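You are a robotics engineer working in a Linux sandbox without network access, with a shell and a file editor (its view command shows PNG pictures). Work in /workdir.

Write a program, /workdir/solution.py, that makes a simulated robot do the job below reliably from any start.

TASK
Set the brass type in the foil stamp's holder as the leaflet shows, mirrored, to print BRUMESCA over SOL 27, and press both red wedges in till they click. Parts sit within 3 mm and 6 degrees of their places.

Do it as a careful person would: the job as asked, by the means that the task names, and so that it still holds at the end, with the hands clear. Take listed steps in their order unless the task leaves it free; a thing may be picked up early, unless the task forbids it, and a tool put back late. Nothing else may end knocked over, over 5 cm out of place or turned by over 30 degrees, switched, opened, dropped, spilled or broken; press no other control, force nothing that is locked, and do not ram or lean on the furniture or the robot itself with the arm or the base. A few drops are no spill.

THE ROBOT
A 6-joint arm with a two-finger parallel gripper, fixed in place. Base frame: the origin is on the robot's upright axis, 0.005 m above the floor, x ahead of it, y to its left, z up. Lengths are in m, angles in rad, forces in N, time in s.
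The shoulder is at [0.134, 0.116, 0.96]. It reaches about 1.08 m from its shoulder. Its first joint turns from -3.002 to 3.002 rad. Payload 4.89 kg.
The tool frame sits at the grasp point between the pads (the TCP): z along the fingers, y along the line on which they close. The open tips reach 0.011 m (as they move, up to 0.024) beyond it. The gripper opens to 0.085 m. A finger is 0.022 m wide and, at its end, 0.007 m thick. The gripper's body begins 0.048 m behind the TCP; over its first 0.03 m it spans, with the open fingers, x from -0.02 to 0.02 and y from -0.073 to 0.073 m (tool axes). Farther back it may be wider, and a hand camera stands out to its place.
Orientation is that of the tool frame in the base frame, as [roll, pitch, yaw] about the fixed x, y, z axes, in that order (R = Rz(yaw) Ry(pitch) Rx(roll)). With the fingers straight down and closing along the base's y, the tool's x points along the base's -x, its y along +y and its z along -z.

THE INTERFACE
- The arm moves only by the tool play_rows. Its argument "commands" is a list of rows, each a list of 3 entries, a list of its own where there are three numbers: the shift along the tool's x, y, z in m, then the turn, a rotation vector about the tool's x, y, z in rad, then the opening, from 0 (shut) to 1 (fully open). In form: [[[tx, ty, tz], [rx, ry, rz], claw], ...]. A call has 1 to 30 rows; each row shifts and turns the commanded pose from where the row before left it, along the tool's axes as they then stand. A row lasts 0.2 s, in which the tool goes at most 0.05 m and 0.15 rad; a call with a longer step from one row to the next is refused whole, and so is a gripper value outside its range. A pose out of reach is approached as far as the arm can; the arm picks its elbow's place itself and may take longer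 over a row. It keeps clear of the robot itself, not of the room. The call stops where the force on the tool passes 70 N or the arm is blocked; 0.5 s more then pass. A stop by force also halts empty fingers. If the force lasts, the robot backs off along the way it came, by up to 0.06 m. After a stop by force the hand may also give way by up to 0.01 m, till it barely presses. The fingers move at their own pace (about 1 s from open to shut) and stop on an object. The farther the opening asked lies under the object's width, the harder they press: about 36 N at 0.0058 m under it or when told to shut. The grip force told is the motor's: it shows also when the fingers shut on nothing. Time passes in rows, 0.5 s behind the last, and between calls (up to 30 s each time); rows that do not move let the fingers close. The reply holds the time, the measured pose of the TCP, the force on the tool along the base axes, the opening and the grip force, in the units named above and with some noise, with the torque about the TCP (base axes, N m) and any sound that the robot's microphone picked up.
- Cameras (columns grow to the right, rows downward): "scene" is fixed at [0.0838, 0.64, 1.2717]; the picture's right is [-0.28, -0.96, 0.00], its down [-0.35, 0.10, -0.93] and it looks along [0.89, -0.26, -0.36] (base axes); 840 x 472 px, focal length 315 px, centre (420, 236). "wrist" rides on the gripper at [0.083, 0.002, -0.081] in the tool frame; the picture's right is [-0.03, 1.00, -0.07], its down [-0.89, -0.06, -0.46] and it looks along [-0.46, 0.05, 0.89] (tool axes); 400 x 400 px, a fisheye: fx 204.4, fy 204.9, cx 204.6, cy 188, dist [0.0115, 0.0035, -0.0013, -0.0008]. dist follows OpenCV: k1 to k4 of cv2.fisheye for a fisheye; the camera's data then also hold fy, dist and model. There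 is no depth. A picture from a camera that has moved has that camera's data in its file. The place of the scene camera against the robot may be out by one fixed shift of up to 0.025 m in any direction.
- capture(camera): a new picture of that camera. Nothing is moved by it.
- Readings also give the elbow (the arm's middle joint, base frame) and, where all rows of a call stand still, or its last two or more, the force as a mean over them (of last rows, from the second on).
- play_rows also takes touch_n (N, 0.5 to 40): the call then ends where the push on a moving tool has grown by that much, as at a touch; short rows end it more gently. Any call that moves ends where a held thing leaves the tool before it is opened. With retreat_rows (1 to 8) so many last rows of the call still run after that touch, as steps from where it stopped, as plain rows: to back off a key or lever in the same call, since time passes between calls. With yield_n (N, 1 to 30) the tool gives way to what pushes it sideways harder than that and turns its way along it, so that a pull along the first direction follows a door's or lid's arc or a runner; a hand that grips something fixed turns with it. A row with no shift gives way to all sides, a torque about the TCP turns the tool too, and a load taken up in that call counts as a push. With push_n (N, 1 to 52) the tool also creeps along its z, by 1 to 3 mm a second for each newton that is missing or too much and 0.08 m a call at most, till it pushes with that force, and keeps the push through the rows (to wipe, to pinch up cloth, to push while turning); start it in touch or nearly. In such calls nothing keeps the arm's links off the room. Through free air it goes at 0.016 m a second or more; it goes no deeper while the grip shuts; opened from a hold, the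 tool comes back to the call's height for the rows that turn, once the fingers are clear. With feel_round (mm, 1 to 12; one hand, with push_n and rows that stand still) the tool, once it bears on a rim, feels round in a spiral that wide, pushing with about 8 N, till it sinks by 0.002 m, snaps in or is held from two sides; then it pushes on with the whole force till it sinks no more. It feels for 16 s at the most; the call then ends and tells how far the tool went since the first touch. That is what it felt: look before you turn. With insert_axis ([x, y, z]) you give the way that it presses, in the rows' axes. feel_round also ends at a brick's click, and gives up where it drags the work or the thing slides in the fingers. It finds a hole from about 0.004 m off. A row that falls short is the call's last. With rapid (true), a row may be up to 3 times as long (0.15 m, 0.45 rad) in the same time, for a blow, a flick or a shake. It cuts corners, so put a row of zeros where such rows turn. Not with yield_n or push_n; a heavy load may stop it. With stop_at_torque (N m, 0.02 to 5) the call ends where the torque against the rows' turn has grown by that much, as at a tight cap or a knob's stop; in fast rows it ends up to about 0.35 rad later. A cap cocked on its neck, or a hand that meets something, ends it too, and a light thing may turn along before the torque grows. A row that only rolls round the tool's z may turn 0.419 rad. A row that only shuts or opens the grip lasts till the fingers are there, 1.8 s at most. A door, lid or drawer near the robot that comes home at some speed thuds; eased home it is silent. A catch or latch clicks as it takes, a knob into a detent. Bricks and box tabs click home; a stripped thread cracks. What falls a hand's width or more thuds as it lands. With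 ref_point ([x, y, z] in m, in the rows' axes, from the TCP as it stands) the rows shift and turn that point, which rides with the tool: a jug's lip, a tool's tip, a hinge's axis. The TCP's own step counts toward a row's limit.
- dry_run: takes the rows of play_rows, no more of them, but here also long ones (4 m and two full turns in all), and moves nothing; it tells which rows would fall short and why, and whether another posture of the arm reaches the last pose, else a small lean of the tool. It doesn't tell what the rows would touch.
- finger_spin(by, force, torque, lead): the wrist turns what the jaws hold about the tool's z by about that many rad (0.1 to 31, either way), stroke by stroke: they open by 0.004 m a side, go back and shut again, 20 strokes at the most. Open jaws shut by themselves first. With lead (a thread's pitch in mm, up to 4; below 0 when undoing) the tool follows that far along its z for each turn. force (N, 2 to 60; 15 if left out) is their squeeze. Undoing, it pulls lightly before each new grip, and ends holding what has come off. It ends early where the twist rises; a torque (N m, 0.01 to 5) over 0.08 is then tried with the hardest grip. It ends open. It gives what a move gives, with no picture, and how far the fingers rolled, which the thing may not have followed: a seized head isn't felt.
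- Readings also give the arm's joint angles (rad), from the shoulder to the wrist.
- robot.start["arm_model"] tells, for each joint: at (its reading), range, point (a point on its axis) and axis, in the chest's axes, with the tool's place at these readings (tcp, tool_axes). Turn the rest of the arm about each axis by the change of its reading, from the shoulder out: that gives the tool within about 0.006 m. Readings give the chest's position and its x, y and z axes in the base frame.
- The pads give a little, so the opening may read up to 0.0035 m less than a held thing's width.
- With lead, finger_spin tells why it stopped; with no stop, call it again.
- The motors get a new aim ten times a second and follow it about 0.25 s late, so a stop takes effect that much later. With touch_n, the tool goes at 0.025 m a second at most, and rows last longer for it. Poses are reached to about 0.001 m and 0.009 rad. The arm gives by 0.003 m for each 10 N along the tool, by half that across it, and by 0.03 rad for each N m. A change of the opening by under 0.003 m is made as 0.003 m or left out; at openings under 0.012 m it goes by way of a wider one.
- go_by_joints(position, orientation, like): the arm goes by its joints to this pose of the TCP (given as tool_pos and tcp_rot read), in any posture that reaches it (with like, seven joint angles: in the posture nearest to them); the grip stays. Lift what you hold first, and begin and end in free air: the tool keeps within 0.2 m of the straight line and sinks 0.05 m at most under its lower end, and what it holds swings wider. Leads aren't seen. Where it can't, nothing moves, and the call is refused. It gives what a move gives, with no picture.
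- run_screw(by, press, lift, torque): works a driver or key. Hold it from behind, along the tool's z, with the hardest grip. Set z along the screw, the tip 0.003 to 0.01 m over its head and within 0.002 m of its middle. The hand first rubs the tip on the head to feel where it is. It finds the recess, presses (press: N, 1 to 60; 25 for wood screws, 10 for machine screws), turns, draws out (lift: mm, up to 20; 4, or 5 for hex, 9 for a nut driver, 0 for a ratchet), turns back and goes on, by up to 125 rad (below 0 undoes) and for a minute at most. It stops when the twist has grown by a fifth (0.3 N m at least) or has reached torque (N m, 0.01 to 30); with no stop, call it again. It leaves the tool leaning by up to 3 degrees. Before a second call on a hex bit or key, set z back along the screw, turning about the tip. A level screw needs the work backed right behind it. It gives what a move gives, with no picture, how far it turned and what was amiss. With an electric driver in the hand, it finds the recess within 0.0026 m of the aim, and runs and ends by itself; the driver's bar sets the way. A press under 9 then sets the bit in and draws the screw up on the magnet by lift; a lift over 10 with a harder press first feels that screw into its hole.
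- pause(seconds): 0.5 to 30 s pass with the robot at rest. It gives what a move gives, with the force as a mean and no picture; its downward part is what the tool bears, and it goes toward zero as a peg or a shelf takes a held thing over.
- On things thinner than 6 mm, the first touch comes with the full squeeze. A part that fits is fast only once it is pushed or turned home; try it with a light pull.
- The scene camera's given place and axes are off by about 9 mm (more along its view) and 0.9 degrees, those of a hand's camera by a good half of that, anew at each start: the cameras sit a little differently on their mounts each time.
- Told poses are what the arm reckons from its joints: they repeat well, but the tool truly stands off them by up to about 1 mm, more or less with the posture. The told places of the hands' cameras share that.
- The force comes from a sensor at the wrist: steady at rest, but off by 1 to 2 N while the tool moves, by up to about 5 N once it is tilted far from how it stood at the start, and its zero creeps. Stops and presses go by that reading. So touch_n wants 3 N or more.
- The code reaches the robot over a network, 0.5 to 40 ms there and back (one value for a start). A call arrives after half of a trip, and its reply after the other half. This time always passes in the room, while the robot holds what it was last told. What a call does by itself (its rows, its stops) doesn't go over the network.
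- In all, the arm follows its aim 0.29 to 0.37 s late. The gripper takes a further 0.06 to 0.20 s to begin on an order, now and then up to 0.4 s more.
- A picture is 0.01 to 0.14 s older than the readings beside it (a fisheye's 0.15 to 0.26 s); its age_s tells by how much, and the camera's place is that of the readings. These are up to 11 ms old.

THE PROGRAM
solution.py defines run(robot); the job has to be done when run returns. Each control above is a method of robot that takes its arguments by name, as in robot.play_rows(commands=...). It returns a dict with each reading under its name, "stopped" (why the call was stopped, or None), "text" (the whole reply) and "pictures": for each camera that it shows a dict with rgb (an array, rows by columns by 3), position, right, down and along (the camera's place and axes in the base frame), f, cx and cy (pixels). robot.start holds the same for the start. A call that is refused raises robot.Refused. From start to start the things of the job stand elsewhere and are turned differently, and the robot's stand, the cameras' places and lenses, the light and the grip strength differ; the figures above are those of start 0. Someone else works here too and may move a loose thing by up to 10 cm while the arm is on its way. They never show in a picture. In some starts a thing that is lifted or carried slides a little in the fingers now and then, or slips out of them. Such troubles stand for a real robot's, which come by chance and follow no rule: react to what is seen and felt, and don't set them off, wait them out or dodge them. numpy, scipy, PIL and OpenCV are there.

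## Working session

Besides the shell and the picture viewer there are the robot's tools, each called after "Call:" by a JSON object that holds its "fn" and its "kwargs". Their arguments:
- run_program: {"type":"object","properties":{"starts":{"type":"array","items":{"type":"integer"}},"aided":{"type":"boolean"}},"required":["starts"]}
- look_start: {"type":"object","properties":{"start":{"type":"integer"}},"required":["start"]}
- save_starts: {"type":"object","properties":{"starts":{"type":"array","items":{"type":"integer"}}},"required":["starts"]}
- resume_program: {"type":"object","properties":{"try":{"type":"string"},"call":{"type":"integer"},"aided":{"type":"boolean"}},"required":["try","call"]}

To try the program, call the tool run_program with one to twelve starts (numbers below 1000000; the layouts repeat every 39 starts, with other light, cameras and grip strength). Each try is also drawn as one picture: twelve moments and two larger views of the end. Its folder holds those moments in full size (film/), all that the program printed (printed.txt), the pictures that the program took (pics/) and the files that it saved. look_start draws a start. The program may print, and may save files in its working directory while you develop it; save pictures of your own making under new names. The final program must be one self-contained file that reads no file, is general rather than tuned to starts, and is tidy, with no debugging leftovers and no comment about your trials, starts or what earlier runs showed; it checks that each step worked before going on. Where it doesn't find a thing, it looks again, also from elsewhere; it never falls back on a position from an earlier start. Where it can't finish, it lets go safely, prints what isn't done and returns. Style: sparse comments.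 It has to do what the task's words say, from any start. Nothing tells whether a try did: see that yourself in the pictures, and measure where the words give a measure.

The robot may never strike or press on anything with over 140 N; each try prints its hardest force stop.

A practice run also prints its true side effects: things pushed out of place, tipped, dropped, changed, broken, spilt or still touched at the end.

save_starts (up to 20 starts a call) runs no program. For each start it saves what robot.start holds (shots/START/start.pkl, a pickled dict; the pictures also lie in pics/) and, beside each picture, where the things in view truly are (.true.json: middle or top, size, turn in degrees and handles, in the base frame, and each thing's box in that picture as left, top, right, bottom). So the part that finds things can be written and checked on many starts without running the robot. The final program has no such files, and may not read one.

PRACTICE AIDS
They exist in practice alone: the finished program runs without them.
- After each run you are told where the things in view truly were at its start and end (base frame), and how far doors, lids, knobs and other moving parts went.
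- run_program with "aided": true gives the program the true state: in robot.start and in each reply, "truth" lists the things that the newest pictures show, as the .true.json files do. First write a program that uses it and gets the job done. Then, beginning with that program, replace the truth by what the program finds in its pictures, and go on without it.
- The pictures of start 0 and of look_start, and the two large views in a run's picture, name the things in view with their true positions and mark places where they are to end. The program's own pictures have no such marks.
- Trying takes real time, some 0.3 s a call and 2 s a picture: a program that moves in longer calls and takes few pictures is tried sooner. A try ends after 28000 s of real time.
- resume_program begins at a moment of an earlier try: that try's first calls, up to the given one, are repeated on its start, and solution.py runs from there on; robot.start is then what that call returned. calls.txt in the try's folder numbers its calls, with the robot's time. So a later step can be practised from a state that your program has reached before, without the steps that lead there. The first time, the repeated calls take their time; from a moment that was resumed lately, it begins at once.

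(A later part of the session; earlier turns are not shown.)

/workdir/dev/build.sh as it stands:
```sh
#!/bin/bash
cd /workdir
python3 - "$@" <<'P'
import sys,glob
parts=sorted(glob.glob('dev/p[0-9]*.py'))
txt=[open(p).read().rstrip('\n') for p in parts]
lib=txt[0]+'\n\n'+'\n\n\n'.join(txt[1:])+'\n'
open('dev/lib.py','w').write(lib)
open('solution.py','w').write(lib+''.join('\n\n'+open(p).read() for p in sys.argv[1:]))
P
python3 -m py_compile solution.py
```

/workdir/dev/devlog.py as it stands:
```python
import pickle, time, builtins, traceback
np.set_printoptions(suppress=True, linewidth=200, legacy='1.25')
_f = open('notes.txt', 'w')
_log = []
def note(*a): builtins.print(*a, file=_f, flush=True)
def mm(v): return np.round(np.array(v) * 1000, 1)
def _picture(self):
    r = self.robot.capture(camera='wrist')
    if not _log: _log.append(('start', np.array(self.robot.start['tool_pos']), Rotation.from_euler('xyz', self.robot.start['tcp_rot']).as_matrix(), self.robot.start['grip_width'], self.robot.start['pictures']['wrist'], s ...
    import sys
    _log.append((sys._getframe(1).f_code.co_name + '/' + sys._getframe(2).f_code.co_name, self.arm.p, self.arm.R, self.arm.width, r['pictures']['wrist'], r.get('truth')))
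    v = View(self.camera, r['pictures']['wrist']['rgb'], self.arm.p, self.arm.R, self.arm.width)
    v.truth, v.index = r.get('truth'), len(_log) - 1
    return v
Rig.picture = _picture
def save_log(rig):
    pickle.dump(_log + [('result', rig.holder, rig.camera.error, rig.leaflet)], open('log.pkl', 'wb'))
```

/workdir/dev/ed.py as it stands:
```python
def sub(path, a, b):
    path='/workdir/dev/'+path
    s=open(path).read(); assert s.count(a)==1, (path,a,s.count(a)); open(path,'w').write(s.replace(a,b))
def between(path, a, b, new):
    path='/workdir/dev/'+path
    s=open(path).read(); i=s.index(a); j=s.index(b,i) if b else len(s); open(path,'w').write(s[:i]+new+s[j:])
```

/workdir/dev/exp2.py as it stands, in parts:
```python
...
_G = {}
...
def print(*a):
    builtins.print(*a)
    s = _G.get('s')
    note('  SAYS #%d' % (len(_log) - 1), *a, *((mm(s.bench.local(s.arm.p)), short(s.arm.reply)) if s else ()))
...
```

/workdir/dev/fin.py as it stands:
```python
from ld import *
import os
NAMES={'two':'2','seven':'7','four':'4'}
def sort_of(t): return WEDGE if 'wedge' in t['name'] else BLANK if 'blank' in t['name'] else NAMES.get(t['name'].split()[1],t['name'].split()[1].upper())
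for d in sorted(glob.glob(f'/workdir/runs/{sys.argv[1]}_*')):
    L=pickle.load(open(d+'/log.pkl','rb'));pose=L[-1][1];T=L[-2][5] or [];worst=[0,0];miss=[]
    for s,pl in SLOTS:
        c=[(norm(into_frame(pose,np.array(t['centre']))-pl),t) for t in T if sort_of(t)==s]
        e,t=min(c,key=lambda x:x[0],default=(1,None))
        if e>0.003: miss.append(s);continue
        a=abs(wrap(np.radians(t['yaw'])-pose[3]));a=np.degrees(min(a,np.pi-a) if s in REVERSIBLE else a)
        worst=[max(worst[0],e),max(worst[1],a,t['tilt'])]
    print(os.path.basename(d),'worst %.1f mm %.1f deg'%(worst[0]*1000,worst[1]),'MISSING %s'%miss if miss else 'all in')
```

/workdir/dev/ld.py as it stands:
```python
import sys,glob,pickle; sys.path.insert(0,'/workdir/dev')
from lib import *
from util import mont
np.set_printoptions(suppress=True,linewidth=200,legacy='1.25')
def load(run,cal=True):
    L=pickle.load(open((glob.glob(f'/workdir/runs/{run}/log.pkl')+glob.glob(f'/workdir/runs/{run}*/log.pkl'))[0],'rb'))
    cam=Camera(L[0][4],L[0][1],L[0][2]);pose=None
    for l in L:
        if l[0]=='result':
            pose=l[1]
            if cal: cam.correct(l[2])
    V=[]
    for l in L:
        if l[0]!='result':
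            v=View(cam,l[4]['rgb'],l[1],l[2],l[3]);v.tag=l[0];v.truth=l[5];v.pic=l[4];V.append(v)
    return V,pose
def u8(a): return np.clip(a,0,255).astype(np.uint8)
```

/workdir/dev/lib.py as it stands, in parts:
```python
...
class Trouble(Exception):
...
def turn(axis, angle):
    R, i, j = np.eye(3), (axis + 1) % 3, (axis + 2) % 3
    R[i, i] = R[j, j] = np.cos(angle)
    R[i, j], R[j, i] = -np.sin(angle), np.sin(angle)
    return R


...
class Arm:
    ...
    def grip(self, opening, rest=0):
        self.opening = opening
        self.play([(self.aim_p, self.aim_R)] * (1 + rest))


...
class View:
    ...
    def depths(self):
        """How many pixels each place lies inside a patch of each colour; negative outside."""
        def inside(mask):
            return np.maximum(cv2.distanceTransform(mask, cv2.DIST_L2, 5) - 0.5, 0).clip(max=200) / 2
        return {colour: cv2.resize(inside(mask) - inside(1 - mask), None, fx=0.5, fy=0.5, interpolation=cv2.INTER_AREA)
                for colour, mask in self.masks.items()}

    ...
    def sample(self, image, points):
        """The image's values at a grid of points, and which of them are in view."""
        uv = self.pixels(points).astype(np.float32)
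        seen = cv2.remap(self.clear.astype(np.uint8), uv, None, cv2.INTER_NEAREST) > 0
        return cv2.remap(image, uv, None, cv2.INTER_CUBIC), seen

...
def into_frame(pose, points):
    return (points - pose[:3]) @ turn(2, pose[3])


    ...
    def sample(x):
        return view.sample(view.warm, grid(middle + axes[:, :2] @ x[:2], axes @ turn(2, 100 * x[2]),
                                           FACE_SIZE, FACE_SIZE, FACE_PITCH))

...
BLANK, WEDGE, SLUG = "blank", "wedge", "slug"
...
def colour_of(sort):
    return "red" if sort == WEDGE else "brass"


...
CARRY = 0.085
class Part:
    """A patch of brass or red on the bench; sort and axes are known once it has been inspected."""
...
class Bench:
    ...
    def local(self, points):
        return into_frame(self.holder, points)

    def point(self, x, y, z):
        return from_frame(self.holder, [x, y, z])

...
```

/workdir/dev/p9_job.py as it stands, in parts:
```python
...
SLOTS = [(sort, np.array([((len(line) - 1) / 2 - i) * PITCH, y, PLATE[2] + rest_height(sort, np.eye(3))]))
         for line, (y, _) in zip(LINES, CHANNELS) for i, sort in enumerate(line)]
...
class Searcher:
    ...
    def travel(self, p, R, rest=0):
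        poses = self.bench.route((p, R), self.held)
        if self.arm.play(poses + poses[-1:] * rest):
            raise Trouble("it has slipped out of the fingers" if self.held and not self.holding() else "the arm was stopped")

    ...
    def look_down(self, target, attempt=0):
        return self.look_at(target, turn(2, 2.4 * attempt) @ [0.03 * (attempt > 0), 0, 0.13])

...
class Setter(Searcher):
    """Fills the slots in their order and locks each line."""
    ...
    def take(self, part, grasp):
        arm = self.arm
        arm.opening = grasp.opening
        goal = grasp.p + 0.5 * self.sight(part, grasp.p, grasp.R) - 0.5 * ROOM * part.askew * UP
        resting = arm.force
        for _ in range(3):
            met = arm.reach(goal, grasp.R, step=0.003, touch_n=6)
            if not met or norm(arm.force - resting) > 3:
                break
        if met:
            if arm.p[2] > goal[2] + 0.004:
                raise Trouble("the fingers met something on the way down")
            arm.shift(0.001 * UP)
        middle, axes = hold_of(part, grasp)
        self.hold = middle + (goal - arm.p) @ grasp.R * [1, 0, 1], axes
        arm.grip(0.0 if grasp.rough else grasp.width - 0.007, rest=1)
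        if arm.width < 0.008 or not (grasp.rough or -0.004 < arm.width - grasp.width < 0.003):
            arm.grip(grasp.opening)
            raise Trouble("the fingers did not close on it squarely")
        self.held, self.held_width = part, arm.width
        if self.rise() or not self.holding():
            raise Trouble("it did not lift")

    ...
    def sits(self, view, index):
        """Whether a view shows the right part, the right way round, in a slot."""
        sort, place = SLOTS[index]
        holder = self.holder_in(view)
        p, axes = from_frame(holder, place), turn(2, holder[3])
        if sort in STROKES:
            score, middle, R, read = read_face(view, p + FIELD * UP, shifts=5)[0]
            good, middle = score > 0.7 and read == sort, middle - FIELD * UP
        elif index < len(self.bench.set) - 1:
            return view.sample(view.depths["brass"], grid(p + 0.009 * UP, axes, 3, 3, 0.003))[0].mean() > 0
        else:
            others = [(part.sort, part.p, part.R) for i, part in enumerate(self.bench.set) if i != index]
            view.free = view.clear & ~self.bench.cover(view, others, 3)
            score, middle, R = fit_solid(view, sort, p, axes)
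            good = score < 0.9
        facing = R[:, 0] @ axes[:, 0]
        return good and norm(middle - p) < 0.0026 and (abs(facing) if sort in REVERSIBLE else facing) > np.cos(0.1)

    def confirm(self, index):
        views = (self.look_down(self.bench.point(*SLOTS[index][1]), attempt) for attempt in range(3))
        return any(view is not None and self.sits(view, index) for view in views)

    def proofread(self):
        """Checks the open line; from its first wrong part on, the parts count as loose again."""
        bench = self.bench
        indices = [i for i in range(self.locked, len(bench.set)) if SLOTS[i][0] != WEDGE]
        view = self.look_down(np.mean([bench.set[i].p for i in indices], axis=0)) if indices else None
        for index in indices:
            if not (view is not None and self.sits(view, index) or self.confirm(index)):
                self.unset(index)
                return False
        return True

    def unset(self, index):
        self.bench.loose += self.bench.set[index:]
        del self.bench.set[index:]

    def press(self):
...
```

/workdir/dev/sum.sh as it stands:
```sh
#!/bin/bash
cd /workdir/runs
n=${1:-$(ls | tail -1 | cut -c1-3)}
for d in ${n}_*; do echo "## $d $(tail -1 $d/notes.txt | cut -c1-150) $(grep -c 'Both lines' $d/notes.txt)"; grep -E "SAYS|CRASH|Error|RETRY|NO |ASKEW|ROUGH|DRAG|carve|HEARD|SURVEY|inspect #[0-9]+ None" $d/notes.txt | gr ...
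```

Call:
{"fn": "run_program", "kwargs": {"starts": [45,44,48,46,76], "aided": true}}

```text
start 45: the program ran to its end; ended at 843 s after 468 calls; force stops 0; side effects: none; picture: runs/030_start45/film.png
truly, at the start (base frame, m): letter b slug middle [0.731, 0.007, 0.745], turned -9.0 degrees; letter r slug middle [0.619, -0.276, 0.745], turned 97.0 degrees; letter u slug middle [0.802, -0.755, 0.745], turned -79.0 degrees; letter m slug middle [0.672, -0.363, 0.745], turned 14.0 degrees; letter e slug middle [0.611, -0.325, 0.745], turned -164.0 degrees; letter s slug middle [0.573, -0.342, 0.745], turned 49.0 degrees; letter c slug middle [0.699, -0.304, 0.745], turned -179.0 degrees; letter a slug middle [0.559, -0.513, 0.745], turned -130.0 degrees; letter s slug middle [0.672, -0.59, 0.745], turned -100.0 degrees; letter o slug middle [0.57, -0.429, 0.745], turned -114.0 degrees; letter l slug middle [0.868, -0.636, 0.745], turned -127.0 degrees; blank slug middle [0.643, -0.443, 0.743], turned 13.0 degrees; figure two slug middle [0.851, -0.109, 0.745], turned -73.0 degrees; figure seven slug middle [0.643, -0.082, 0.745], turned 8.0 degrees; locking wedge middle [0.603, -0.092, 0.741], turned 149.0 degrees; locking wedge middle [0.805, -0.581, 0.741], turned 82.0 degrees
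truly, at the end (base frame, m): letter b slug middle [0.777, -0.426, 0.757], turned -97.0 degrees; letter r slug middle [0.779, -0.411, 0.757], turned -97.0 degrees; letter u slug middle [0.78, -0.394, 0.757], turned -97.0 degrees; letter m slug middle [0.782, -0.378, 0.757], turned -97.0 degrees; letter e slug middle [0.784, -0.363, 0.757], turned -97.0 degrees; letter s slug middle [0.786, -0.347, 0.757], turned -97.0 degrees; letter c slug middle [0.788, -0.331, 0.757], turned -97.0 degrees; letter a slug middle [0.789, -0.313, 0.757], turned -97.0 degrees; letter s slug middle [0.726, -0.405, 0.757], turned 84.0 degrees; letter o slug middle [0.727, -0.389, 0.757], turned 84.0 degrees; letter l slug middle [0.728, -0.373, 0.757], turned -97.0 degrees; blank slug middle [0.731, -0.357, 0.755], turned 84.0 degrees; figure two slug middle [0.732, -0.34, 0.757], turned -97.0 degrees; figure seven slug middle [0.733, -0.324, 0.757], turned -97.0 degrees; locking wedge middle [0.735, -0.308, 0.756], turned -97.0 degrees; locking wedge middle [0.791, -0.297, 0.756], turned 83.0 degrees
U: the fingers met something on the way down
7: it has slipped out of the fingers
Both lines are set and locked.

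start 44: the program ran to its end; ended at 728 s after 398 calls; force stops 0; side effects: none; picture: runs/030_start44/film.png
truly, at the start (base frame, m): letter b slug middle [0.271, 0.432, 0.753], turned 145.0 degrees; letter r slug middle [0.51, 0.47, 0.753], turned -81.0 degrees; letter u slug middle [0.447, 0.388, 0.753], turned 29.0 degrees; letter m slug middle [0.66, 0.475, 0.753], turned 86.0 degrees; letter e slug middle [0.596, 0.512, 0.753], turned 83.0 degrees; letter s slug middle [0.264, 0.607, 0.753], turned 4.0 degrees; letter c slug middle [0.572, 0.465, 0.753], turned 82.0 degrees; letter s slug middle [0.194, 0.621, 0.753], turned 168.0 degrees; letter o slug middle [0.463, 0.435, 0.753], turned -163.0 degrees; letter l slug middle [0.155, 0.702, 0.753], turned -71.0 degrees; blank slug middle [0.172, 0.509, 0.75], turned 146.0 degrees; figure two slug middle [0.38, 0.393, 0.753], turned 174.0 degrees; figure seven slug middle [0.728, 0.411, 0.753], turned -85.0 degrees; locking wedge middle [0.718, 0.492, 0.749], turned 76.0 degrees; locking wedge middle [0.452, 0.478, 0.749], turned 122.0 degrees; letter p slug middle [0.124, 0.546, 0.753], turned 106.0 degrees
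truly, at the end (base frame, m): letter b slug middle [0.527, 0.587, 0.765], turned -10.0 degrees; letter r slug middle [0.511, 0.589, 0.765], turned -10.0 degrees; letter u slug middle [0.495, 0.591, 0.765], turned -10.0 degrees; letter m slug middle [0.479, 0.595, 0.765], turned -10.0 degrees; letter e slug middle [0.463, 0.597, 0.765], turned -11.0 degrees; letter s slug middle [0.502, 0.536, 0.765], turned 170.0 degrees; letter c slug middle [0.431, 0.603, 0.765], turned -10.0 degrees; letter a slug middle [0.415, 0.606, 0.765], turned -10.0 degrees; letter s slug middle [0.447, 0.6, 0.765], turned -10.0 degrees; letter o slug middle [0.486, 0.538, 0.765], turned -10.0 degrees; letter l slug middle [0.47, 0.542, 0.765], turned -10.0 degrees; blank slug middle [0.454, 0.544, 0.762], turned 170.0 degrees; figure two slug middle [0.438, 0.547, 0.765], turned -10.0 degrees; figure seven slug middle [0.422, 0.55, 0.765], turned -10.0 degrees; locking wedge middle [0.405, 0.552, 0.764], turned -10.0 degrees; locking wedge middle [0.399, 0.608, 0.764], turned -10.0 degrees
Both lines are set and locked.

start 48: the program ran to its end; ended at 732 s after 403 calls; force stops 0; side effects: none; picture: runs/030_start48/film.png
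truly, at the start (base frame, m): letter b slug middle [0.58, 0.474, 0.753], turned 4.0 degrees; letter r slug middle [0.111, 0.575, 0.753], turned 24.0 degrees; letter u slug middle [0.479, 0.485, 0.753], turned 114.0 degrees; letter m slug middle [0.17, 0.732, 0.753], turned -8.0 degrees; letter e slug middle [0.614, 0.441, 0.753], turned 166.0 degrees; letter s slug middle [0.518, 0.386, 0.753], turned 91.0 degrees; letter c slug middle [0.273, 0.614, 0.753], turned 69.0 degrees; letter a slug middle [0.514, 0.444, 0.753], turned 104.0 degrees; letter s slug middle [0.796, 0.417, 0.753], turned 127.0 degrees; letter o slug middle [0.491, 0.662, 0.753], turned 83.0 degrees; letter l slug middle [0.443, 0.448, 0.753], turned -19.0 degrees; blank slug middle [0.368, 0.522, 0.751], turned -15.0 degrees; figure two slug middle [0.69, 0.404, 0.753], turned 105.0 degrees; figure seven slug middle [0.656, 0.436, 0.753], turned -97.0 degrees; locking wedge middle [0.359, 0.444, 0.75], turned 46.0 degrees; locking wedge middle [0.773, 0.74, 0.75], turned -120.0 degrees
truly, at the end (base frame, m): letter b slug middle [0.567, 0.582, 0.765], turned -6.0 degrees; letter r slug middle [0.551, 0.584, 0.765], turned -6.0 degrees; letter u slug middle [0.536, 0.586, 0.765], turned -6.0 degrees; letter m slug middle [0.519, 0.588, 0.765], turned -6.0 degrees; letter e slug middle [0.503, 0.59, 0.765], turned -6.0 degrees; letter s slug middle [0.487, 0.592, 0.765], turned 174.0 degrees; letter c slug middle [0.471, 0.594, 0.765], turned -6.0 degrees; letter a slug middle [0.454, 0.595, 0.765], turned -6.0 degrees; letter s slug middle [0.545, 0.53, 0.765], turned -6.0 degrees; letter o slug middle [0.529, 0.532, 0.765], turned 174.0 degrees; letter l slug middle [0.513, 0.534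, 0.765], turned -6.0 degrees; blank slug middle [0.497, 0.535, 0.763], turned -6.0 degrees; figure two slug middle [0.481, 0.537, 0.765], turned -6.0 degrees; figure seven slug middle [0.464, 0.539, 0.765], turned -6.0 degrees; locking wedge middle [0.438, 0.597, 0.764], turned 174.0 degrees; locking wedge middle [0.448, 0.541, 0.764], turned -6.0 degrees
Both lines are set and locked.

start 46: the program ran to its end; ended at 809 s after 446 calls; force stops 0; side effects: none; picture: runs/030_start46/film.png
truly, at the start (base frame, m): letter b slug middle [0.797, 0.301, 0.747], turned 94.0 degrees; letter r slug middle [0.534, 0.321, 0.747], turned 92.0 degrees; letter u slug middle [0.557, 0.454, 0.747], turned -25.0 degrees; letter m slug middle [0.475, 0.539, 0.747], turned -16.0 degrees; letter e slug middle [0.522, 0.195, 0.747], turned 77.0 degrees; letter s slug middle [0.933, 0.116, 0.747], turned -38.0 degrees; letter c slug middle [0.556, 0.276, 0.747], turned -143.0 degrees; letter a slug middle [0.542, 0.541, 0.747], turned -47.0 degrees; letter s slug middle [0.835, 0.194, 0.747], turned 156.0 degrees; letter o slug middle [0.809, 0.149, 0.747], turned 27.0 degrees; letter l slug middle [0.741, 0.172, 0.747], turned 76.0 degrees; blank slug middle [0.778, 0.121, 0.744], turned 101.0 degrees; figure two slug middle [0.5, 0.368, 0.747], turned -174.0 degrees; figure seven slug middle [0.692, 0.143, 0.747], turned 17.0 degrees; locking wedge middle [0.635, 0.266, 0.743], turned 173.0 degrees; locking wedge middle [0.767, 0.34, 0.743], turned -78.0 degrees
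truly, at the end (base frame, m): letter b slug middle [0.773, 0.275, 0.759], turned -38.0 degrees; letter r slug middle [0.759, 0.285, 0.759], turned -37.0 degrees; letter u slug middle [0.747, 0.295, 0.759], turned -38.0 degrees; letter m slug middle [0.734, 0.305, 0.759], turned -38.0 degrees; letter e slug middle [0.721, 0.314, 0.759], turned -38.0 degrees; letter s slug middle [0.708, 0.324, 0.759], turned -37.0 degrees; letter c slug middle [0.696, 0.333, 0.759], turned -37.0 degrees; letter a slug middle [0.682, 0.344, 0.759], turned -37.0 degrees; letter s slug middle [0.727, 0.242, 0.759], turned -38.0 degrees; letter o slug middle [0.714, 0.251, 0.759], turned 142.0 degrees; letter l slug middle [0.702, 0.261, 0.759], turned -38.0 degrees; blank slug middle [0.689, 0.271, 0.756], turned -38.0 degrees; figure two slug middle [0.676, 0.281, 0.759], turned -37.0 degrees; figure seven slug middle [0.662, 0.291, 0.759], turned -37.0 degrees; locking wedge middle [0.669, 0.354, 0.757], turned 143.0 degrees; locking wedge middle [0.649, 0.301, 0.757], turned -38.0 degrees
S: it does not go into the channel
Both lines are set and locked.

start 76: the program ran to its end; ended at 756 s after 416 calls; force stops 0; side effects: none; picture: runs/030_start76/film.png
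truly, at the start (base frame, m): letter b slug middle [0.63, -0.333, 0.749], turned 34.0 degrees; letter r slug middle [0.656, -0.057, 0.749], turned 21.0 degrees; letter u slug middle [0.495, -0.343, 0.749], turned -29.0 degrees; letter m slug middle [0.696, -0.482, 0.749], turned -144.0 degrees; letter e slug middle [0.725, 0.147, 0.749], turned -139.0 degrees; letter s slug middle [0.719, -0.021, 0.749], turned 29.0 degrees; letter c slug middle [0.672, 0.021, 0.749], turned -89.0 degrees; letter a slug middle [0.559, -0.196, 0.749], turned -164.0 degrees; letter s slug middle [0.77, 0.051, 0.749], turned 46.0 degrees; letter o slug middle [0.84, 0.041, 0.749], turned 136.0 degrees; letter l slug middle [0.499, -0.285, 0.749], turned -66.0 degrees; blank slug middle [0.624, -0.094, 0.746], turned -50.0 degrees; figure two slug middle [0.705, -0.36, 0.749], turned 102.0 degrees; figure seven slug middle [0.73, -0.26, 0.749], turned -62.0 degrees; locking wedge middle [0.756, -0.232, 0.745], turned 141.0 degrees; locking wedge middle [0.823, -0.155, 0.745], turned 153.0 degrees
truly, at the end (base frame, m): letter b slug middle [0.699, -0.241, 0.761], turned -123.0 degrees; letter r slug middle [0.707, -0.228, 0.761], turned -123.0 degrees; letter u slug middle [0.716, -0.214, 0.761], turned -123.0 degrees; letter m slug middle [0.725, -0.201, 0.761], turned -123.0 degrees; letter e slug middle [0.734, -0.187, 0.761], turned -123.0 degrees; letter s slug middle [0.743, -0.173, 0.761], turned 57.0 degrees; letter c slug middle [0.751, -0.159, 0.761], turned -123.0 degrees; letter a slug middle [0.76, -0.146, 0.761], turned -123.0 degrees; letter s slug middle [0.662, -0.199, 0.761], turned 57.0 degrees; letter o slug middle [0.671, -0.185, 0.761], turned -123.0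 degrees; letter l slug middle [0.679, -0.172, 0.761], turned -123.0 degrees; blank slug middle [0.688, -0.158, 0.758], turned 57.0 degrees; figure two slug middle [0.697, -0.144, 0.761], turned -123.0 degrees; figure seven slug middle [0.706, -0.13, 0.761], turned -123.0 degrees; locking wedge middle [0.769, -0.132, 0.76], turned -123.0 degrees; locking wedge middle [0.715, -0.116, 0.76], turned -123.0 degrees
Both lines are set and locked.
```

```bash
cd /workdir && ./py dev/fin.py 030; dev/sum.sh 030 14 130
```

```text
030_start44 worst 1.5 mm 0.8 deg all in
030_start45 worst 1.9 mm 0.8 deg all in
030_start46 worst 1.2 mm 0.5 deg all in
030_start48 worst 1.7 mm 0.2 deg all in
030_start76 worst 1.7 mm 0.2 deg all in
## 030_start44 END 728.3 111 34 1
  take [0.55 0.78 0.77 0.01 0.58 1.58] ROUGH skew 0.78 w 16.0 25.2 room 2.6 grip 39.8
  SURVEY #82 (0.04, 0.19) 6
## 030_start45 END 843.0 132 39 1
  take [-0.85  0.8   0.76 -0.78 -0.27  2.64] ROUGH skew 0.0 w 20.0 32.0 room 2.8 grip 3.8
  SAYS #26 U: the fingers met something on the way down [372.5  74.3  86. ] 141.5 f[-8.1, 3.1, 3.2] w0.032 stopped in row 4: the f
  take [-0.85  0.8   0.76 -0.78 -0.27  2.64] ROUGH skew 0.0 w 20.0 20.1 room 3.4 grip 35.5
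  SURVEY #92 (0.04, 0.19) 6
  SAYS #104 7: it has slipped out of the fingers [-41.1 -26.   84.9] 696.5 f[0.5, 1.1, -0.1] w0.0132 stopped in row 16: the held t
    carve #111 brass 9.3 [-32.7 -21.9  29. ] [1, 2, 2]
  inspect #111 slug ASKEW [-32.7 -21.9  29. ] [0. 0. 1.] [('figure seven slug', [2.4, 0.1, 2.8], 45)] 4
  take [-0.62  0.64  0.78 -0.    0.   -1.06] ROUGH skew 0.0 w 18.0 26.7 room 5.2 grip 35.9
## 030_start46 END 809.1 118 38 1
  insert #42 seat [[-5.2, 0.4, 3.5], [-5.9, 0.7, 3.7], [-5.3, -0.3, 3.4], [-6.8, 0.4, 3.5], [-6.6, 0.7, 9.9], [-7.2, -0.2, 3.4]] R
  SAYS #42 S: it does not go into the channel [-29.2  26.8  50.7] 277.2 f[0.5, 1.4, 0.8] w0.0201 stopped in row 9: the force on th
  take [ 0.1   0.34  0.76 -0.87  0.27 -2.92] ROUGH skew 0.58 w 20.0 20.5 room 2.6 grip 39.6
## 030_start48 END 732.4 110 35 1
  DRAG [ 0.54  0.79  0.78 -0.61  0.56  2.23] [  6.5 -59.6   0. ] [258.6 146.3   8.2]
## 030_start76 END 756.0 114 34 1
```

```bash
cd /workdir && grep -B4 -A8 "SAYS #42" runs/030_start46/notes.txt | cut -c1-150; ./py - <<'E'
from lay import *
V,pose=load('030_start46')
for i in (41,42,43,44): print(i,V[i].tag,(into_frame(pose,V[i].p)*1000).round(1),[((into_frame(pose,np.array(t['centre']))*1000).round(),round(t['yaw']-np.degrees(pose[3])),t['tilt']) for t in V[i].truth if 'letter s' in t['name']])
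E
awk '$2>128 && $2<143' runs/030_start45/calls.txt; head -1 runs/030_start45/notes.txt; grep -h "seat" runs/02[2-8]*/notes.txt runs/03*/notes.txt | grep -o "[-0-9.]*\]\]" | tr -d ']' | sort -n | awk '{a[NR]=$1} END{for(i=0;i<=20;i++) printf "%s ", a[int(1+i*(NR-1)/20)]; print NR; for(i=NR-14;i<=NR;i++) printf "%s ", a[i]}'
```

```text
  inspect #40 S  [289.1  -1.3  12. ] [0. 0. 1.] [('letter s slug', [0.2, -0.2, 0.3], 0)] 13
  take [-0.03  0.77  0.77 -0.    0.   -0.65]  skew 0.0 w 20.0 20.1 room 13.4 grip 27.2
    track #42 [ 2.6 -0.3 -0. ]
  insert #42 seat [[-5.2, 0.4, 3.5], [-5.9, 0.7, 3.7], [-5.3, -0.3, 3.4], [-6.8, 0.4, 3.5], [-6.6, 0.7, 9.9], [-7.2, -0.2, 3.4]] RETRY
  SAYS #42 S: it does not go into the channel [-29.2  26.8  50.7] 277.2 f[0.5, 1.4, 0.8] w0.0201 stopped in row 9: the force on the tool changed by as
== 5 S 290.1
  inspect #45 S  [  11.5 -104.6   12. ] [0. 0. 1.] [('letter s slug', [0.0, -0.5, 0.3], 0)] 13
  take [ 0.11  0.51  0.77 -0.    0.   -0.77]  skew 0.0 w 20.0 20.1 room 13.4 grip 31.2
  insert #47 seat [[-4.2, -0.0, 0.0]] 
== 6 C 323.9
  inspect #49 C  [-107.9 -103.4   12. ] [0. 0. 1.] [('letter c slug', [-0.1, 0.2, 0.3], 0)] 12
  take [ 0.27  0.46  0.77 -0.    0.    0.37]  skew 0.0 w 20.0 20.1 room 13.4 grip 30.9
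  insert #51 seat [[-3.6, 0.0, 0.1]] 
41 look/sight [294.8  -0.8  84.4] [(array([289.,  -1.,  12.]), -1, 0), (array([164.,   1.,  12.]), 193, 0)]
42 look/insert [-26.   27.1  84.4] [(array([-21.,  28.,  58.]), 180, 3), (array([164.,   1.,  12.]), 193, 0)]
43 look/lay_aside [   7.  -104.3   84.8] [(array([  13., -104.,   58.]), 179, 3), (array([164.,   1.,  12.]), 193, 0)]
44 look/look_at [-47.5  18.9  82. ] [(array([  11., -104.,   12.]), 180, 0), (array([164.,   1.,  12.]), 193, 0)]
71 128.1 s play_rows
72 128.2 s capture
73 136.0 s play_rows
74 140.1 s play_rows
75 140.1 s capture
76 141.5 s play_rows
holder [ 0.7572 -0.3589  0.7338 -1.6903] [-0.0051  0.0009  0.0045 -0.0052 -0.0073  0.0009] [-86.5 125.5   0. ]
-1.2 -0.2 -0.2 -0.1 -0.1 -0.1 -0.0 0.0 0.0 0.1 0.1 0.1 0.2 0.2 0.2 0.3 0.3 1.0 1.3 1.5 8.7 442
1.7 1.7 2.1 2.2 2.2 2.5 2.6 2.8 2.9 2.9 3.0 3.2 3.4 4.0 8.7 
```

```bash
cd /workdir && ./py - <<'E'
from ed import *
sub('p9_job.py','step=0.003, touch_n=6)\n            if not met or','step=0.003, touch_n=6 + 5 * min(part.failures, 2))\n            if not met or')
between('p9_job.py','    def proofread(self):','    def unset(','''    def proofread(self):
        """Checks what is set; in the open line, the parts from the first wrong one on count as loose again."""
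        bench = self.bench
        indices = [i for i in range(len(bench.set)) if i < self.locked or SLOTS[i][0] != WEDGE]
        view = self.look_down(np.mean([bench.set[i].p for i in indices], axis=0)) if indices else None
        for index in indices:
            if not (view is not None and self.sits(view, index) or self.confirm(index)):
                if index >= self.locked:
                    self.unset(index)
                    return False
                # Locked type cannot move, so something lies on it.
                bench.loose += [Part(colour, bench.set[index].p, bench.set[index].view) for colour in ("brass", "red")]
        return True

''')
sub('p9_job.py','''        elif index < len(self.bench.set) - 1:
            return view.sample(view.depths["brass"], grid''','''        elif index < max(len(self.bench.set) - 1, self.locked):
            return view.sample(view.depths[colour_of(sort)], grid''')
E
cat > dev/exp7.py <<'E'
_insert = Setter.insert
def _bad_insert(self, place):
    if 'rng' not in _G: _G['rng'] = np.random.default_rng(int(abs(self.rig.camera.error).sum() * 1e7)); _G['n'] = 0
    rng, n = _G['rng'], len(self.bench.set)
    if rng.random() < (0.15 if n < 9 else 0.4) and _G['n'] < 6:
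        _G['n'] += 1
        q = self.bench.point(rng.uniform(-0.1, 0.1), rng.uniform(-0.05, 0.05), CARRY)
        R = turn(2, rng.uniform(-0.6, 0.6)) @ self.bench.axes @ self.hold[1].T
        self.travel(q, R)
        note('  HEARD FORCED DROP', n, self.held.sort, mm(self.bench.local(q)))
        self.arm.grip(0.03); self.arm.grip(0.013)
        raise Trouble('dropped on purpose')
    return _insert(self, place)
Setter.insert = _bad_insert
E
dev/build.sh dev/devlog.py dev/exp2.py dev/exp7.py
```

```text
(no output)
```

Call:
{"fn": "run_program", "kwargs": {"starts": [39,40,41,42], "aided": true}}

```text
start 39: the program ran to its end; ended at 1402 s after 790 calls; force stops 0; side effects: none; picture: runs/031_start39/film.png
truly, at the start (base frame, m): letter b slug middle [0.659, 0.498, 0.748], turned -79.0 degrees; letter r slug middle [0.779, 0.152, 0.748], turned 126.0 degrees; letter u slug middle [0.925, 0.108, 0.748], turned 38.0 degrees; letter m slug middle [0.584, 0.738, 0.748], turned 81.0 degrees; letter e slug middle [0.707, 0.324, 0.748], turned -140.0 degrees; letter s slug middle [0.556, 0.578, 0.748], turned 165.0 degrees; letter c slug middle [0.786, 0.467, 0.748], turned 113.0 degrees; letter a slug middle [0.736, 0.192, 0.748], turned -157.0 degrees; letter s slug middle [1.069, 0.313, 0.748], turned 113.0 degrees; letter o slug middle [0.909, 0.238, 0.748], turned 138.0 degrees; letter l slug middle [0.479, 0.595, 0.748], turned -162.0 degrees; blank slug middle [1.013, 0.15, 0.745], turned -25.0 degrees; figure two slug middle [0.768, 0.293, 0.748], turned -144.0 degrees; figure seven slug middle [0.954, 0.182, 0.748], turned 100.0 degrees; locking wedge middle [0.666, 0.27, 0.744], turned -130.0 degrees; locking wedge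 middle [0.876, 0.281, 0.744], turned 133.0 degrees
truly, at the end (base frame, m): letter b slug middle [0.829, 0.377, 0.76], turned -34.0 degrees; letter r slug middle [0.816, 0.386, 0.76], turned -34.0 degrees; letter u slug middle [0.802, 0.394, 0.76], turned -34.0 degrees; letter m slug middle [0.789, 0.403, 0.76], turned -34.0 degrees; letter e slug middle [0.776, 0.412, 0.76], turned -34.0 degrees; letter s slug middle [0.785, 0.34, 0.76], turned -34.0 degrees; letter c slug middle [0.748, 0.431, 0.76], turned -34.0 degrees; letter a slug middle [0.734, 0.44, 0.76], turned -34.0 degrees; letter s slug middle [0.762, 0.422, 0.76], turned -35.0 degrees; letter o slug middle [0.772, 0.349, 0.76], turned 146.0 degrees; letter l slug middle [0.758, 0.359, 0.76], turned -34.0 degrees; blank slug middle [0.745, 0.368, 0.757], turned 146.0 degrees; figure two slug middle [0.732, 0.377, 0.76], turned -34.0 degrees; figure seven slug middle [0.718, 0.386, 0.76], turned -34.0 degrees; locking wedge middle [0.721, 0.449, 0.759], turned 146.0 degrees; locking wedge middle [0.704, 0.395, 0.759], turned -34.0 degrees
U: it did not lift
U: it is no longer where it was seen
A: dropped on purpose
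wedge: dropped on purpose
O: dropped on purpose
L: it did not lift
blank: dropped on purpose
blank: the fingers did not close on it squarely
blank: dropped on purpose
7: dropped on purpose
Both lines are set and locked.

start 40: the program ran to its end; ended at 1761 s after 1064 calls; force stops 15, the hardest at 164 N; side effects: none; picture: runs/031_start40/film.png
truly, at the start (base frame, m): letter b slug middle [0.572, 0.546, 0.759], turned 159.0 degrees; letter r slug middle [0.757, 0.446, 0.759], turned 47.0 degrees; letter u slug middle [0.497, 0.494, 0.759], turned 54.0 degrees; letter m slug middle [0.619, 0.497, 0.759], turned 54.0 degrees; letter e slug middle [0.169, 0.627, 0.759], turned 21.0 degrees; letter s slug middle [0.289, 0.674, 0.759], turned 65.0 degrees; letter c slug middle [0.413, 0.449, 0.759], turned 123.0 degrees; letter a slug middle [0.379, 0.484, 0.759], turned 119.0 degrees; letter s slug middle [0.076, 0.56, 0.759], turned 43.0 degrees; letter o slug middle [0.45, 0.686, 0.759], turned 156.0 degrees; letter l slug middle [0.284, 0.523, 0.759], turned -12.0 degrees; blank slug middle [0.148, 0.803, 0.756], turned -136.0 degrees; figure two slug middle [0.789, 0.569, 0.759], turned -134.0 degrees; figure seven slug middle [0.242, 0.683, 0.759], turned -43.0 degrees; locking wedge middle [0.62, 0.601, 0.755], turned 160.0 degrees; locking wedge middle [0.523, 0.68, 0.755], turned -11.0 degrees
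truly, at the end (base frame, m): letter b slug middle [0.517, 0.623, 0.771], turned -2.0 degrees; letter r slug middle [0.501, 0.625, 0.771], turned -2.0 degrees; letter u slug middle [0.485, 0.625, 0.771], turned -2.0 degrees; letter m slug middle [0.469, 0.625, 0.771], turned -2.0 degrees; letter e slug middle [0.453, 0.626, 0.771], turned -2.0 degrees; letter s slug middle [0.437, 0.626, 0.771], turned 178.0 degrees; letter c slug middle [0.42, 0.627, 0.771], turned -3.0 degrees; letter a slug middle [0.403, 0.628, 0.771], turned -2.0 degrees; letter s slug middle [0.499, 0.57, 0.771], turned 178.0 degrees; letter o slug middle [0.483, 0.571, 0.771], turned -2.0 degrees; letter l slug middle [0.466, 0.571, 0.771], turned -2.0 degrees; blank slug middle [0.148, 0.803, 0.756], turned -136.0 degrees; figure seven slug middle [0.242, 0.683, 0.759], turned -43.0 degrees; locking wedge middle [0.62, 0.601, 0.755], turned 160.0 degrees; locking wedge middle [0.387, 0.629, 0.77], turned -2.0 degrees; type leaflet middle [0.46, 0.823, 0.88], turned -2.0 degrees
C: dropped on purpose
S: dropped on purpose
S: the arm was stopped
S: the arm was stopped
S: the arm was stopped
O: dropped on purpose
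blank: the arm was stopped
blank: the arm was stopped
blank: the arm was stopped
blank: the arm was stopped
blank: the arm was stopped
blank: the arm was stopped
blank: the arm was stopped
blank: the arm was stopped
blank: the arm was stopped
blank: the arm was stopped
blank: the arm was stopped
blank: the arm was stopped
Not done: the arm was stopped.
Still to set: blank, 2, 7, wedge
Wedges still to press: 1

start 41: the program ran to its end; ended at 1265 s after 760 calls; force stops 0; side effects: none; picture: runs/031_start41/film.png
truly, at the start (base frame, m): letter b slug middle [0.43, 0.62, 0.757], turned 111.0 degrees; letter r slug middle [0.459, 0.429, 0.757], turned -2.0 degrees; letter u slug middle [0.368, 0.465, 0.757], turned 59.0 degrees; letter m slug middle [0.623, 0.479, 0.757], turned 90.0 degrees; letter e slug middle [0.137, 0.446, 0.757], turned 33.0 degrees; letter s slug middle [0.381, 0.419, 0.757], turned 6.0 degrees; letter c slug middle [0.335, 0.639, 0.757], turned -102.0 degrees; letter a slug middle [0.52, 0.417, 0.757], turned -117.0 degrees; letter s slug middle [0.278, 0.452, 0.757], turned 108.0 degrees; letter o slug middle [0.491, 0.616, 0.757], turned 93.0 degrees; letter l slug middle [0.758, 0.485, 0.757], turned -94.0 degrees; blank slug middle [0.612, 0.402, 0.754], turned -67.0 degrees; figure two slug middle [0.7, 0.578, 0.757], turned 151.0 degrees; figure seven slug middle [0.515, 0.378, 0.757], turned 6.0 degrees; locking wedge middle [0.813, 0.605, 0.753], turned -23.0 degrees; locking wedge middle [0.316, 0.401, 0.753], turned -76.0 degrees
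truly, at the end (base frame, m): letter b slug middle [0.551, 0.565, 0.769], turned -7.0 degrees; letter r slug middle [0.535, 0.567, 0.769], turned -7.0 degrees; letter u slug middle [0.519, 0.569, 0.769], turned -7.0 degrees; letter m slug middle [0.502, 0.571, 0.769], turned -8.0 degrees; letter e slug middle [0.486, 0.573, 0.769], turned -8.0 degrees; letter s slug middle [0.47, 0.575, 0.769], turned 172.0 degrees; letter c slug middle [0.454, 0.577, 0.769], turned -8.0 degrees; letter a slug middle [0.438, 0.579, 0.769], turned -8.0 degrees; letter s slug middle [0.529, 0.513, 0.769], turned 173.0 degrees; letter o slug middle [0.513, 0.515, 0.769], turned 173.0 degrees; letter l slug middle [0.497, 0.517, 0.769], turned -7.0 degrees; blank slug middle [0.481, 0.519, 0.766], turned -7.0 degrees; figure two slug middle [0.463, 0.522, 0.769], turned -7.0 degrees; figure seven slug middle [0.447, 0.523, 0.769], turned -7.0 degrees; locking wedge middle [0.432, 0.525, 0.768], turned -7.0 degrees; locking wedge middle [0.422, 0.581, 0.768], turned 173.0 degrees
wedge: dropped on purpose
O: dropped on purpose
O: dropped on purpose
O: dropped on purpose
O: dropped on purpose
O: the fingers did not close on it squarely
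2: dropped on purpose
2: the fingers did not close on it squarely
2: the fingers did not close on it squarely
2: the fingers did not close on it squarely
Both lines are set and locked.

start 42: the program ran to its end; ended at 1441 s after 848 calls; force stops 0; side effects: none; picture: runs/031_start42/film.png
truly, at the start (base frame, m): letter b slug middle [0.594, 0.573, 0.761], turned 148.0 degrees; letter r slug middle [0.598, 0.698, 0.761], turned -59.0 degrees; letter u slug middle [0.366, 0.564, 0.761], turned 149.0 degrees; letter m slug middle [0.717, 0.532, 0.761], turned -67.0 degrees; letter e slug middle [0.335, 0.605, 0.761], turned 21.0 degrees; letter s slug middle [0.568, 0.503, 0.761], turned -167.0 degrees; letter c slug middle [0.264, 0.661, 0.761], turned 152.0 degrees; letter a slug middle [0.319, 0.672, 0.761], turned 88.0 degrees; letter s slug middle [0.447, 0.527, 0.761], turned -162.0 degrees; letter o slug middle [0.442, 0.737, 0.761], turned 161.0 degrees; letter l slug middle [0.081, 0.656, 0.761], turned 131.0 degrees; blank slug middle [0.403, 0.558, 0.758], turned 58.0 degrees; figure two slug middle [0.465, 0.594, 0.761], turned 106.0 degrees; figure seven slug middle [0.668, 0.717, 0.761], turned -91.0 degrees; locking wedge middle [0.764, 0.583, 0.757], turned -162.0 degrees; locking wedge middle [0.535, 0.721, 0.757], turned -139.0 degrees
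truly, at the end (base frame, m): letter b slug middle [0.553, 0.669, 0.773], turned -11.0 degrees; letter r slug middle [0.538, 0.673, 0.773], turned -11.0 degrees; letter u slug middle [0.522, 0.676, 0.773], turned -11.0 degrees; letter m slug middle [0.506, 0.679, 0.773], turned -9.0 degrees; letter e slug middle [0.49, 0.682, 0.773], turned -11.0 degrees; letter s slug middle [0.474, 0.686, 0.773], turned -11.0 degrees; letter c slug middle [0.457, 0.688, 0.773], turned -11.0 degrees; letter a slug middle [0.442, 0.692, 0.773], turned -11.0 degrees; letter s slug middle [0.527, 0.619, 0.773], turned 169.0 degrees; letter o slug middle [0.511, 0.622, 0.773], turned 169.0 degrees; letter l slug middle [0.496, 0.626, 0.773], turned -11.0 degrees; blank slug middle [0.48, 0.628, 0.77], turned 169.0 degrees; figure two slug middle [0.464, 0.633, 0.773], turned -11.0 degrees; figure seven slug middle [0.448, 0.635, 0.773], turned -11.0 degrees; locking wedge middle [0.431, 0.639, 0.772], turned 169.0 degrees; locking wedge middle [0.426, 0.695, 0.772], turned 169.0 degrees
B: it has slipped out of the fingers
E: dropped on purpose
A: it has slipped out of the fingers
wedge: it has slipped out of the fingers
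wedge: dropped on purpose
S: dropped on purpose
O: dropped on purpose
O: dropped on purpose
wedge: dropped on purpose
Both lines are set and locked.
```

```bash
cd /workdir && ./py dev/fin.py 031; dev/sum.sh 031 200 125 | grep -v "on purpose\|sits\|carve" | head -90
```

```text
031_start39 worst 1.6 mm 0.9 deg all in
031_start40 worst 2.7 mm 1.1 deg MISSING ['blank', '2', '7', 'wedge']
031_start41 worst 2.2 mm 1.1 deg all in
031_start42 worst 2.2 mm 2.1 deg all in
## 031_start39 END 1401.8 241 69 1
  SAYS #26 U: it did not lift [ 292.6 -147.1   84. ] 138.5 f[0.2, 0.0, -0.2] w0.0105 stopped in row 4: the held thing left th
  SAYS #35 U: it is no longer where it was seen [ 287.6 -160.7   85.9] 174.1 f[0.0, 0.6, 0.3] w0.0308 
  HEARD FORCED DROP 7 A [ -8.6 -42.6  85. ]
  HEARD FORCED DROP 8 wedge [ 73.9 -39.4  85. ]
  inspect #107 wedge ASKEW [ 78.8 -42.7  24.5] [0. 0. 1.] [('locking wedge', [0.5, -0.2, 2.7], 0)] 10
  take [ 0.23  0.7   0.78 -0.    0.    2.62] ROUGH skew 0.0 w 18.0 24.8 room 3.0 grip 37.7
  HEARD FORCED DROP 10 O [-23.6  12.5  85. ]
  inspect #129 slug ASKEW [-23.1  10.1  27.5] [0. 0. 1.] [('letter o slug', [6.7, 6.6, 2.7], 128)] 9
  take [ 0.37  0.68  0.79 -0.    0.   -2.58] ROUGH skew 0.0 w 18.0 16.1 room 2.6 grip 37.5
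  SAYS #145 L: it did not lift [-343.7   15.8   84.1] 870.0 f[0.3, -0.1, -0.6] w0.0129 stopped in row 4: the held thing left 
  HEARD FORCED DROP 12 blank [12.8 -1.8 85. ]
  inspect #168 slug ASKEW [-4.6 25.4 44. ] [0. 0. 1.] [('letter e slug', [-5.4, 2.0, 21.2], 0), ('letter s slug', [8.6, -8.0,
  take [ 0.36  0.71  0.8  -0.    0.    1.21] ROUGH skew 0.0 w 18.0 44.1 room 5.0 grip 0.0
  SAYS #169 blank: the fingers did not close on it squarely [-3.6 23.5 60.7] 991.9 f[-0.5, -0.2, 0.8] w0.0441 
  inspect #175 slug ASKEW [26.8  3.2 21.5] [0. 0. 1.] [('blank slug', [1.1, 3.0, 2.7], 90)] 6
  take [ 0.25  0.64  0.78 -0.22  0.2   0.73] ROUGH skew 0.0 w 18.0 19.9 room 2.6 grip 37.8
  HEARD FORCED DROP 12 blank [-14.2 -36.4  85. ]
  inspect #194 slug ASKEW [-45.6 -26.2  29. ] [0. 0. 1.] [('blank slug', [0.7, 2.2, 9.2], 0)] 6
  take [ 0.37  0.64  0.78 -0.    0.   -2.45] ROUGH skew 0.0 w 18.0 19.9 room 5.0 grip 37.8
  HEARD FORCED DROP 14 7 [57.6  2.9 85. ]
  SURVEY #216 (0.04, 0.19) 4
## 031_start40 END 1761.0 424 118 0
  HEARD FORCED DROP 6 C [ 29.8 -28.   85. ]
  inspect #49 slug ASKEW [ 46.3 -28.3  29. ] [0. 0. 1.] [('letter c slug', [1.1, 1.4, 3.7], 138)] 12
  take [ 0.73  0.6   0.79 -0.    0.    2.31] ROUGH skew 0.0 w 18.0 27.5 room 6.7 grip 33.6
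  HEARD FORCED DROP 9 S [-22.9  41.6  85. ]
  inspect #91 None  [-59.2 113.6  12. ] None [] 9
  inspect #94 None  [-309.9  193.5   12. ] None [('blank slug', [-1.4, 0.1, 3.7], 0)] 9
  SAYS #94 S: the arm was stopped [-355.9  278.9   68.2] 533.4 f[0.1, -1.1, -0.6] w0.0403 stopped in row 6: the force on the 
  SURVEY #101 (0.04, 0.19) 9
  inspect #104 None  [-309.6  192.8   12. ] None [('blank slug', [-1.1, -0.5, 3.7], 0)] 9
  SAYS #104 S: the arm was stopped [-332.9  283.3   68.1] 572.9 f[-0.2, -1.0, 1.2] w0.0403 stopped in row 23: the force on th
  SURVEY #111 (0.04, 0.19) 9
  inspect #114 None  [-310.7  193.6   12. ] None [('blank slug', [-2.2, 0.3, 3.7], 0)] 9
  SAYS #114 S: the arm was stopped [-337.5  283.6   66.5] 611.4 f[-0.5, -1.6, 0.8] w0.0387 stopped in row 30: the force on th
  SURVEY #121 (0.04, 0.19) 9
  HEARD FORCED DROP 10 O [62.6 21.8 85. ]
  SURVEY #166 (0.04, 0.19) 6
  SURVEY #172 (-0.06, 0.18) 6
  inspect #175 None  [-311.   192.4   12. ] None [('blank slug', [-2.6, -0.9, 3.7], 0)] 6
  SAYS #175 blank: the arm was stopped [-332.7  283.5   68.1] 925.5 f[-0.1, -4.1, -1.1] w0.04 stopped in row 23: the force on
  SURVEY #182 (0.04, 0.19) 6
  SURVEY #188 (-0.06, 0.18) 6
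  SURVEY #194 (-0.12, 0.22) 6
  inspect #197 None  [-309.9  193.2   12. ] None [('blank slug', [-1.3, -0.1, 3.7], 0)] 6
  SAYS #197 blank: the arm was stopped [-334.1  284.3   68.9] 999.2 f[1.0, -0.9, 0.8] w0.04 stopped in row 24: the force on t
  SURVEY #204 (0.04, 0.19) 6
  SURVEY #210 (-0.06, 0.18) 6
  SURVEY #216 (-0.12, 0.22) 6
  inspect #223 None  [-309.9  193.1   12. ] None [('blank slug', [-1.4, -0.3, 3.7], 0)] 6
  SAYS #223 blank: the arm was stopped [-330.1  284.    64.8] 1088.6 f[0.8, 0.8, -1.3] w0.036 stopped in row 23: the force on
  SURVEY #230 (0.04, 0.19) 6
  SURVEY #236 (-0.06, 0.18) 6
  SURVEY #242 (-0.12, 0.22) 6
  inspect #245 None  [-308.9  192.3   12. ] None [('blank slug', [-0.4, -1.1, 3.7], 0)] 6
  SAYS #245 blank: the arm was stopped [-335.1  280.7   67.8] 1164.5 f[-0.2, -1.5, -0.1] w0.04 stopped in row 22: the force o
  SURVEY #252 (0.04, 0.19) 6
  SURVEY #258 (-0.06, 0.18) 6
  SURVEY #264 (-0.12, 0.22) 6
  inspect #267 None  [-309.8  193.8   12. ] None [('blank slug', [-1.3, 0.5, 3.7], 0)] 6
  SAYS #267 blank: the arm was stopped [-332.5  283.9   69.7] 1235.5 f[1.6, -1.6, -0.5] w0.04 stopped in row 24: the force on
  SURVEY #274 (0.04, 0.19) 6
  SURVEY #280 (-0.06, 0.18) 6
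  SURVEY #286 (-0.12, 0.22) 6
  inspect #289 None  [-310.3  192.9   12. ] None [('blank slug', [-1.8, -0.5, 3.7], 0)] 6
  SAYS #289 blank: the arm was stopped [-334.   283.2   70.1] 1312.8 f[0.7, -1.2, 1.1] w0.04 stopped in row 23: the force on 
  SURVEY #296 (0.04, 0.19) 6
  SURVEY #302 (-0.06, 0.18) 6
  SURVEY #308 (-0.12, 0.22) 6
  inspect #311 None  [-309.   193.3   12. ] None [('blank slug', [-0.4, -0.1, 3.7], 0)] 6
  SAYS #311 blank: the arm was stopped [-333.6  284.1   69. ] 1385.8 f[0.2, -0.9, -0.6] w0.04 stopped in row 23: the force on
  SURVEY #318 (0.04, 0.19) 6
  SURVEY #324 (-0.06, 0.18) 6
  SURVEY #330 (-0.12, 0.22) 6
  inspect #333 None  [-311.1  193.6   12. ] None [('blank slug', [-2.5, 0.3, 3.7], 0)] 6
  SAYS #333 blank: the arm was stopped [-334.7  284.    68. ] 1456.7 f[1.0, -1.4, -1.1] w0.04 stopped in row 23: the force on
  SURVEY #340 (0.04, 0.19) 6
  SURVEY #346 (-0.06, 0.18) 6
  SURVEY #352 (-0.12, 0.22) 6
  inspect #352 None  [-311.1  193.6   12. ] None [('blank slug', [-2.5, 0.3, 3.7], 0)] 6
  SAYS #352 blank: the arm was stopped [-309.9  291.5   71.5] 1520.9 f[0.0, -4.8, -1.2] w0.04 stopped in row 18: the force on
  SURVEY #359 (0.04, 0.19) 6
  SURVEY #365 (-0.06, 0.18) 6
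  SURVEY #371 (-0.12, 0.22) 6
  inspect #374 None  [-309.3  193.2   12. ] None [('blank slug', [-0.8, -0.2, 3.7], 0)] 6
  SAYS #374 blank: the arm was stopped [-331.9  284.2   65.7] 1589.5 f[-0.7, -0.9, -2.4] w0.036 stopped in row 23: the force 
  SURVEY #381 (0.04, 0.19) 6
  SURVEY #387 (-0.06, 0.18) 6
  SURVEY #393 (-0.12, 0.22) 6
```

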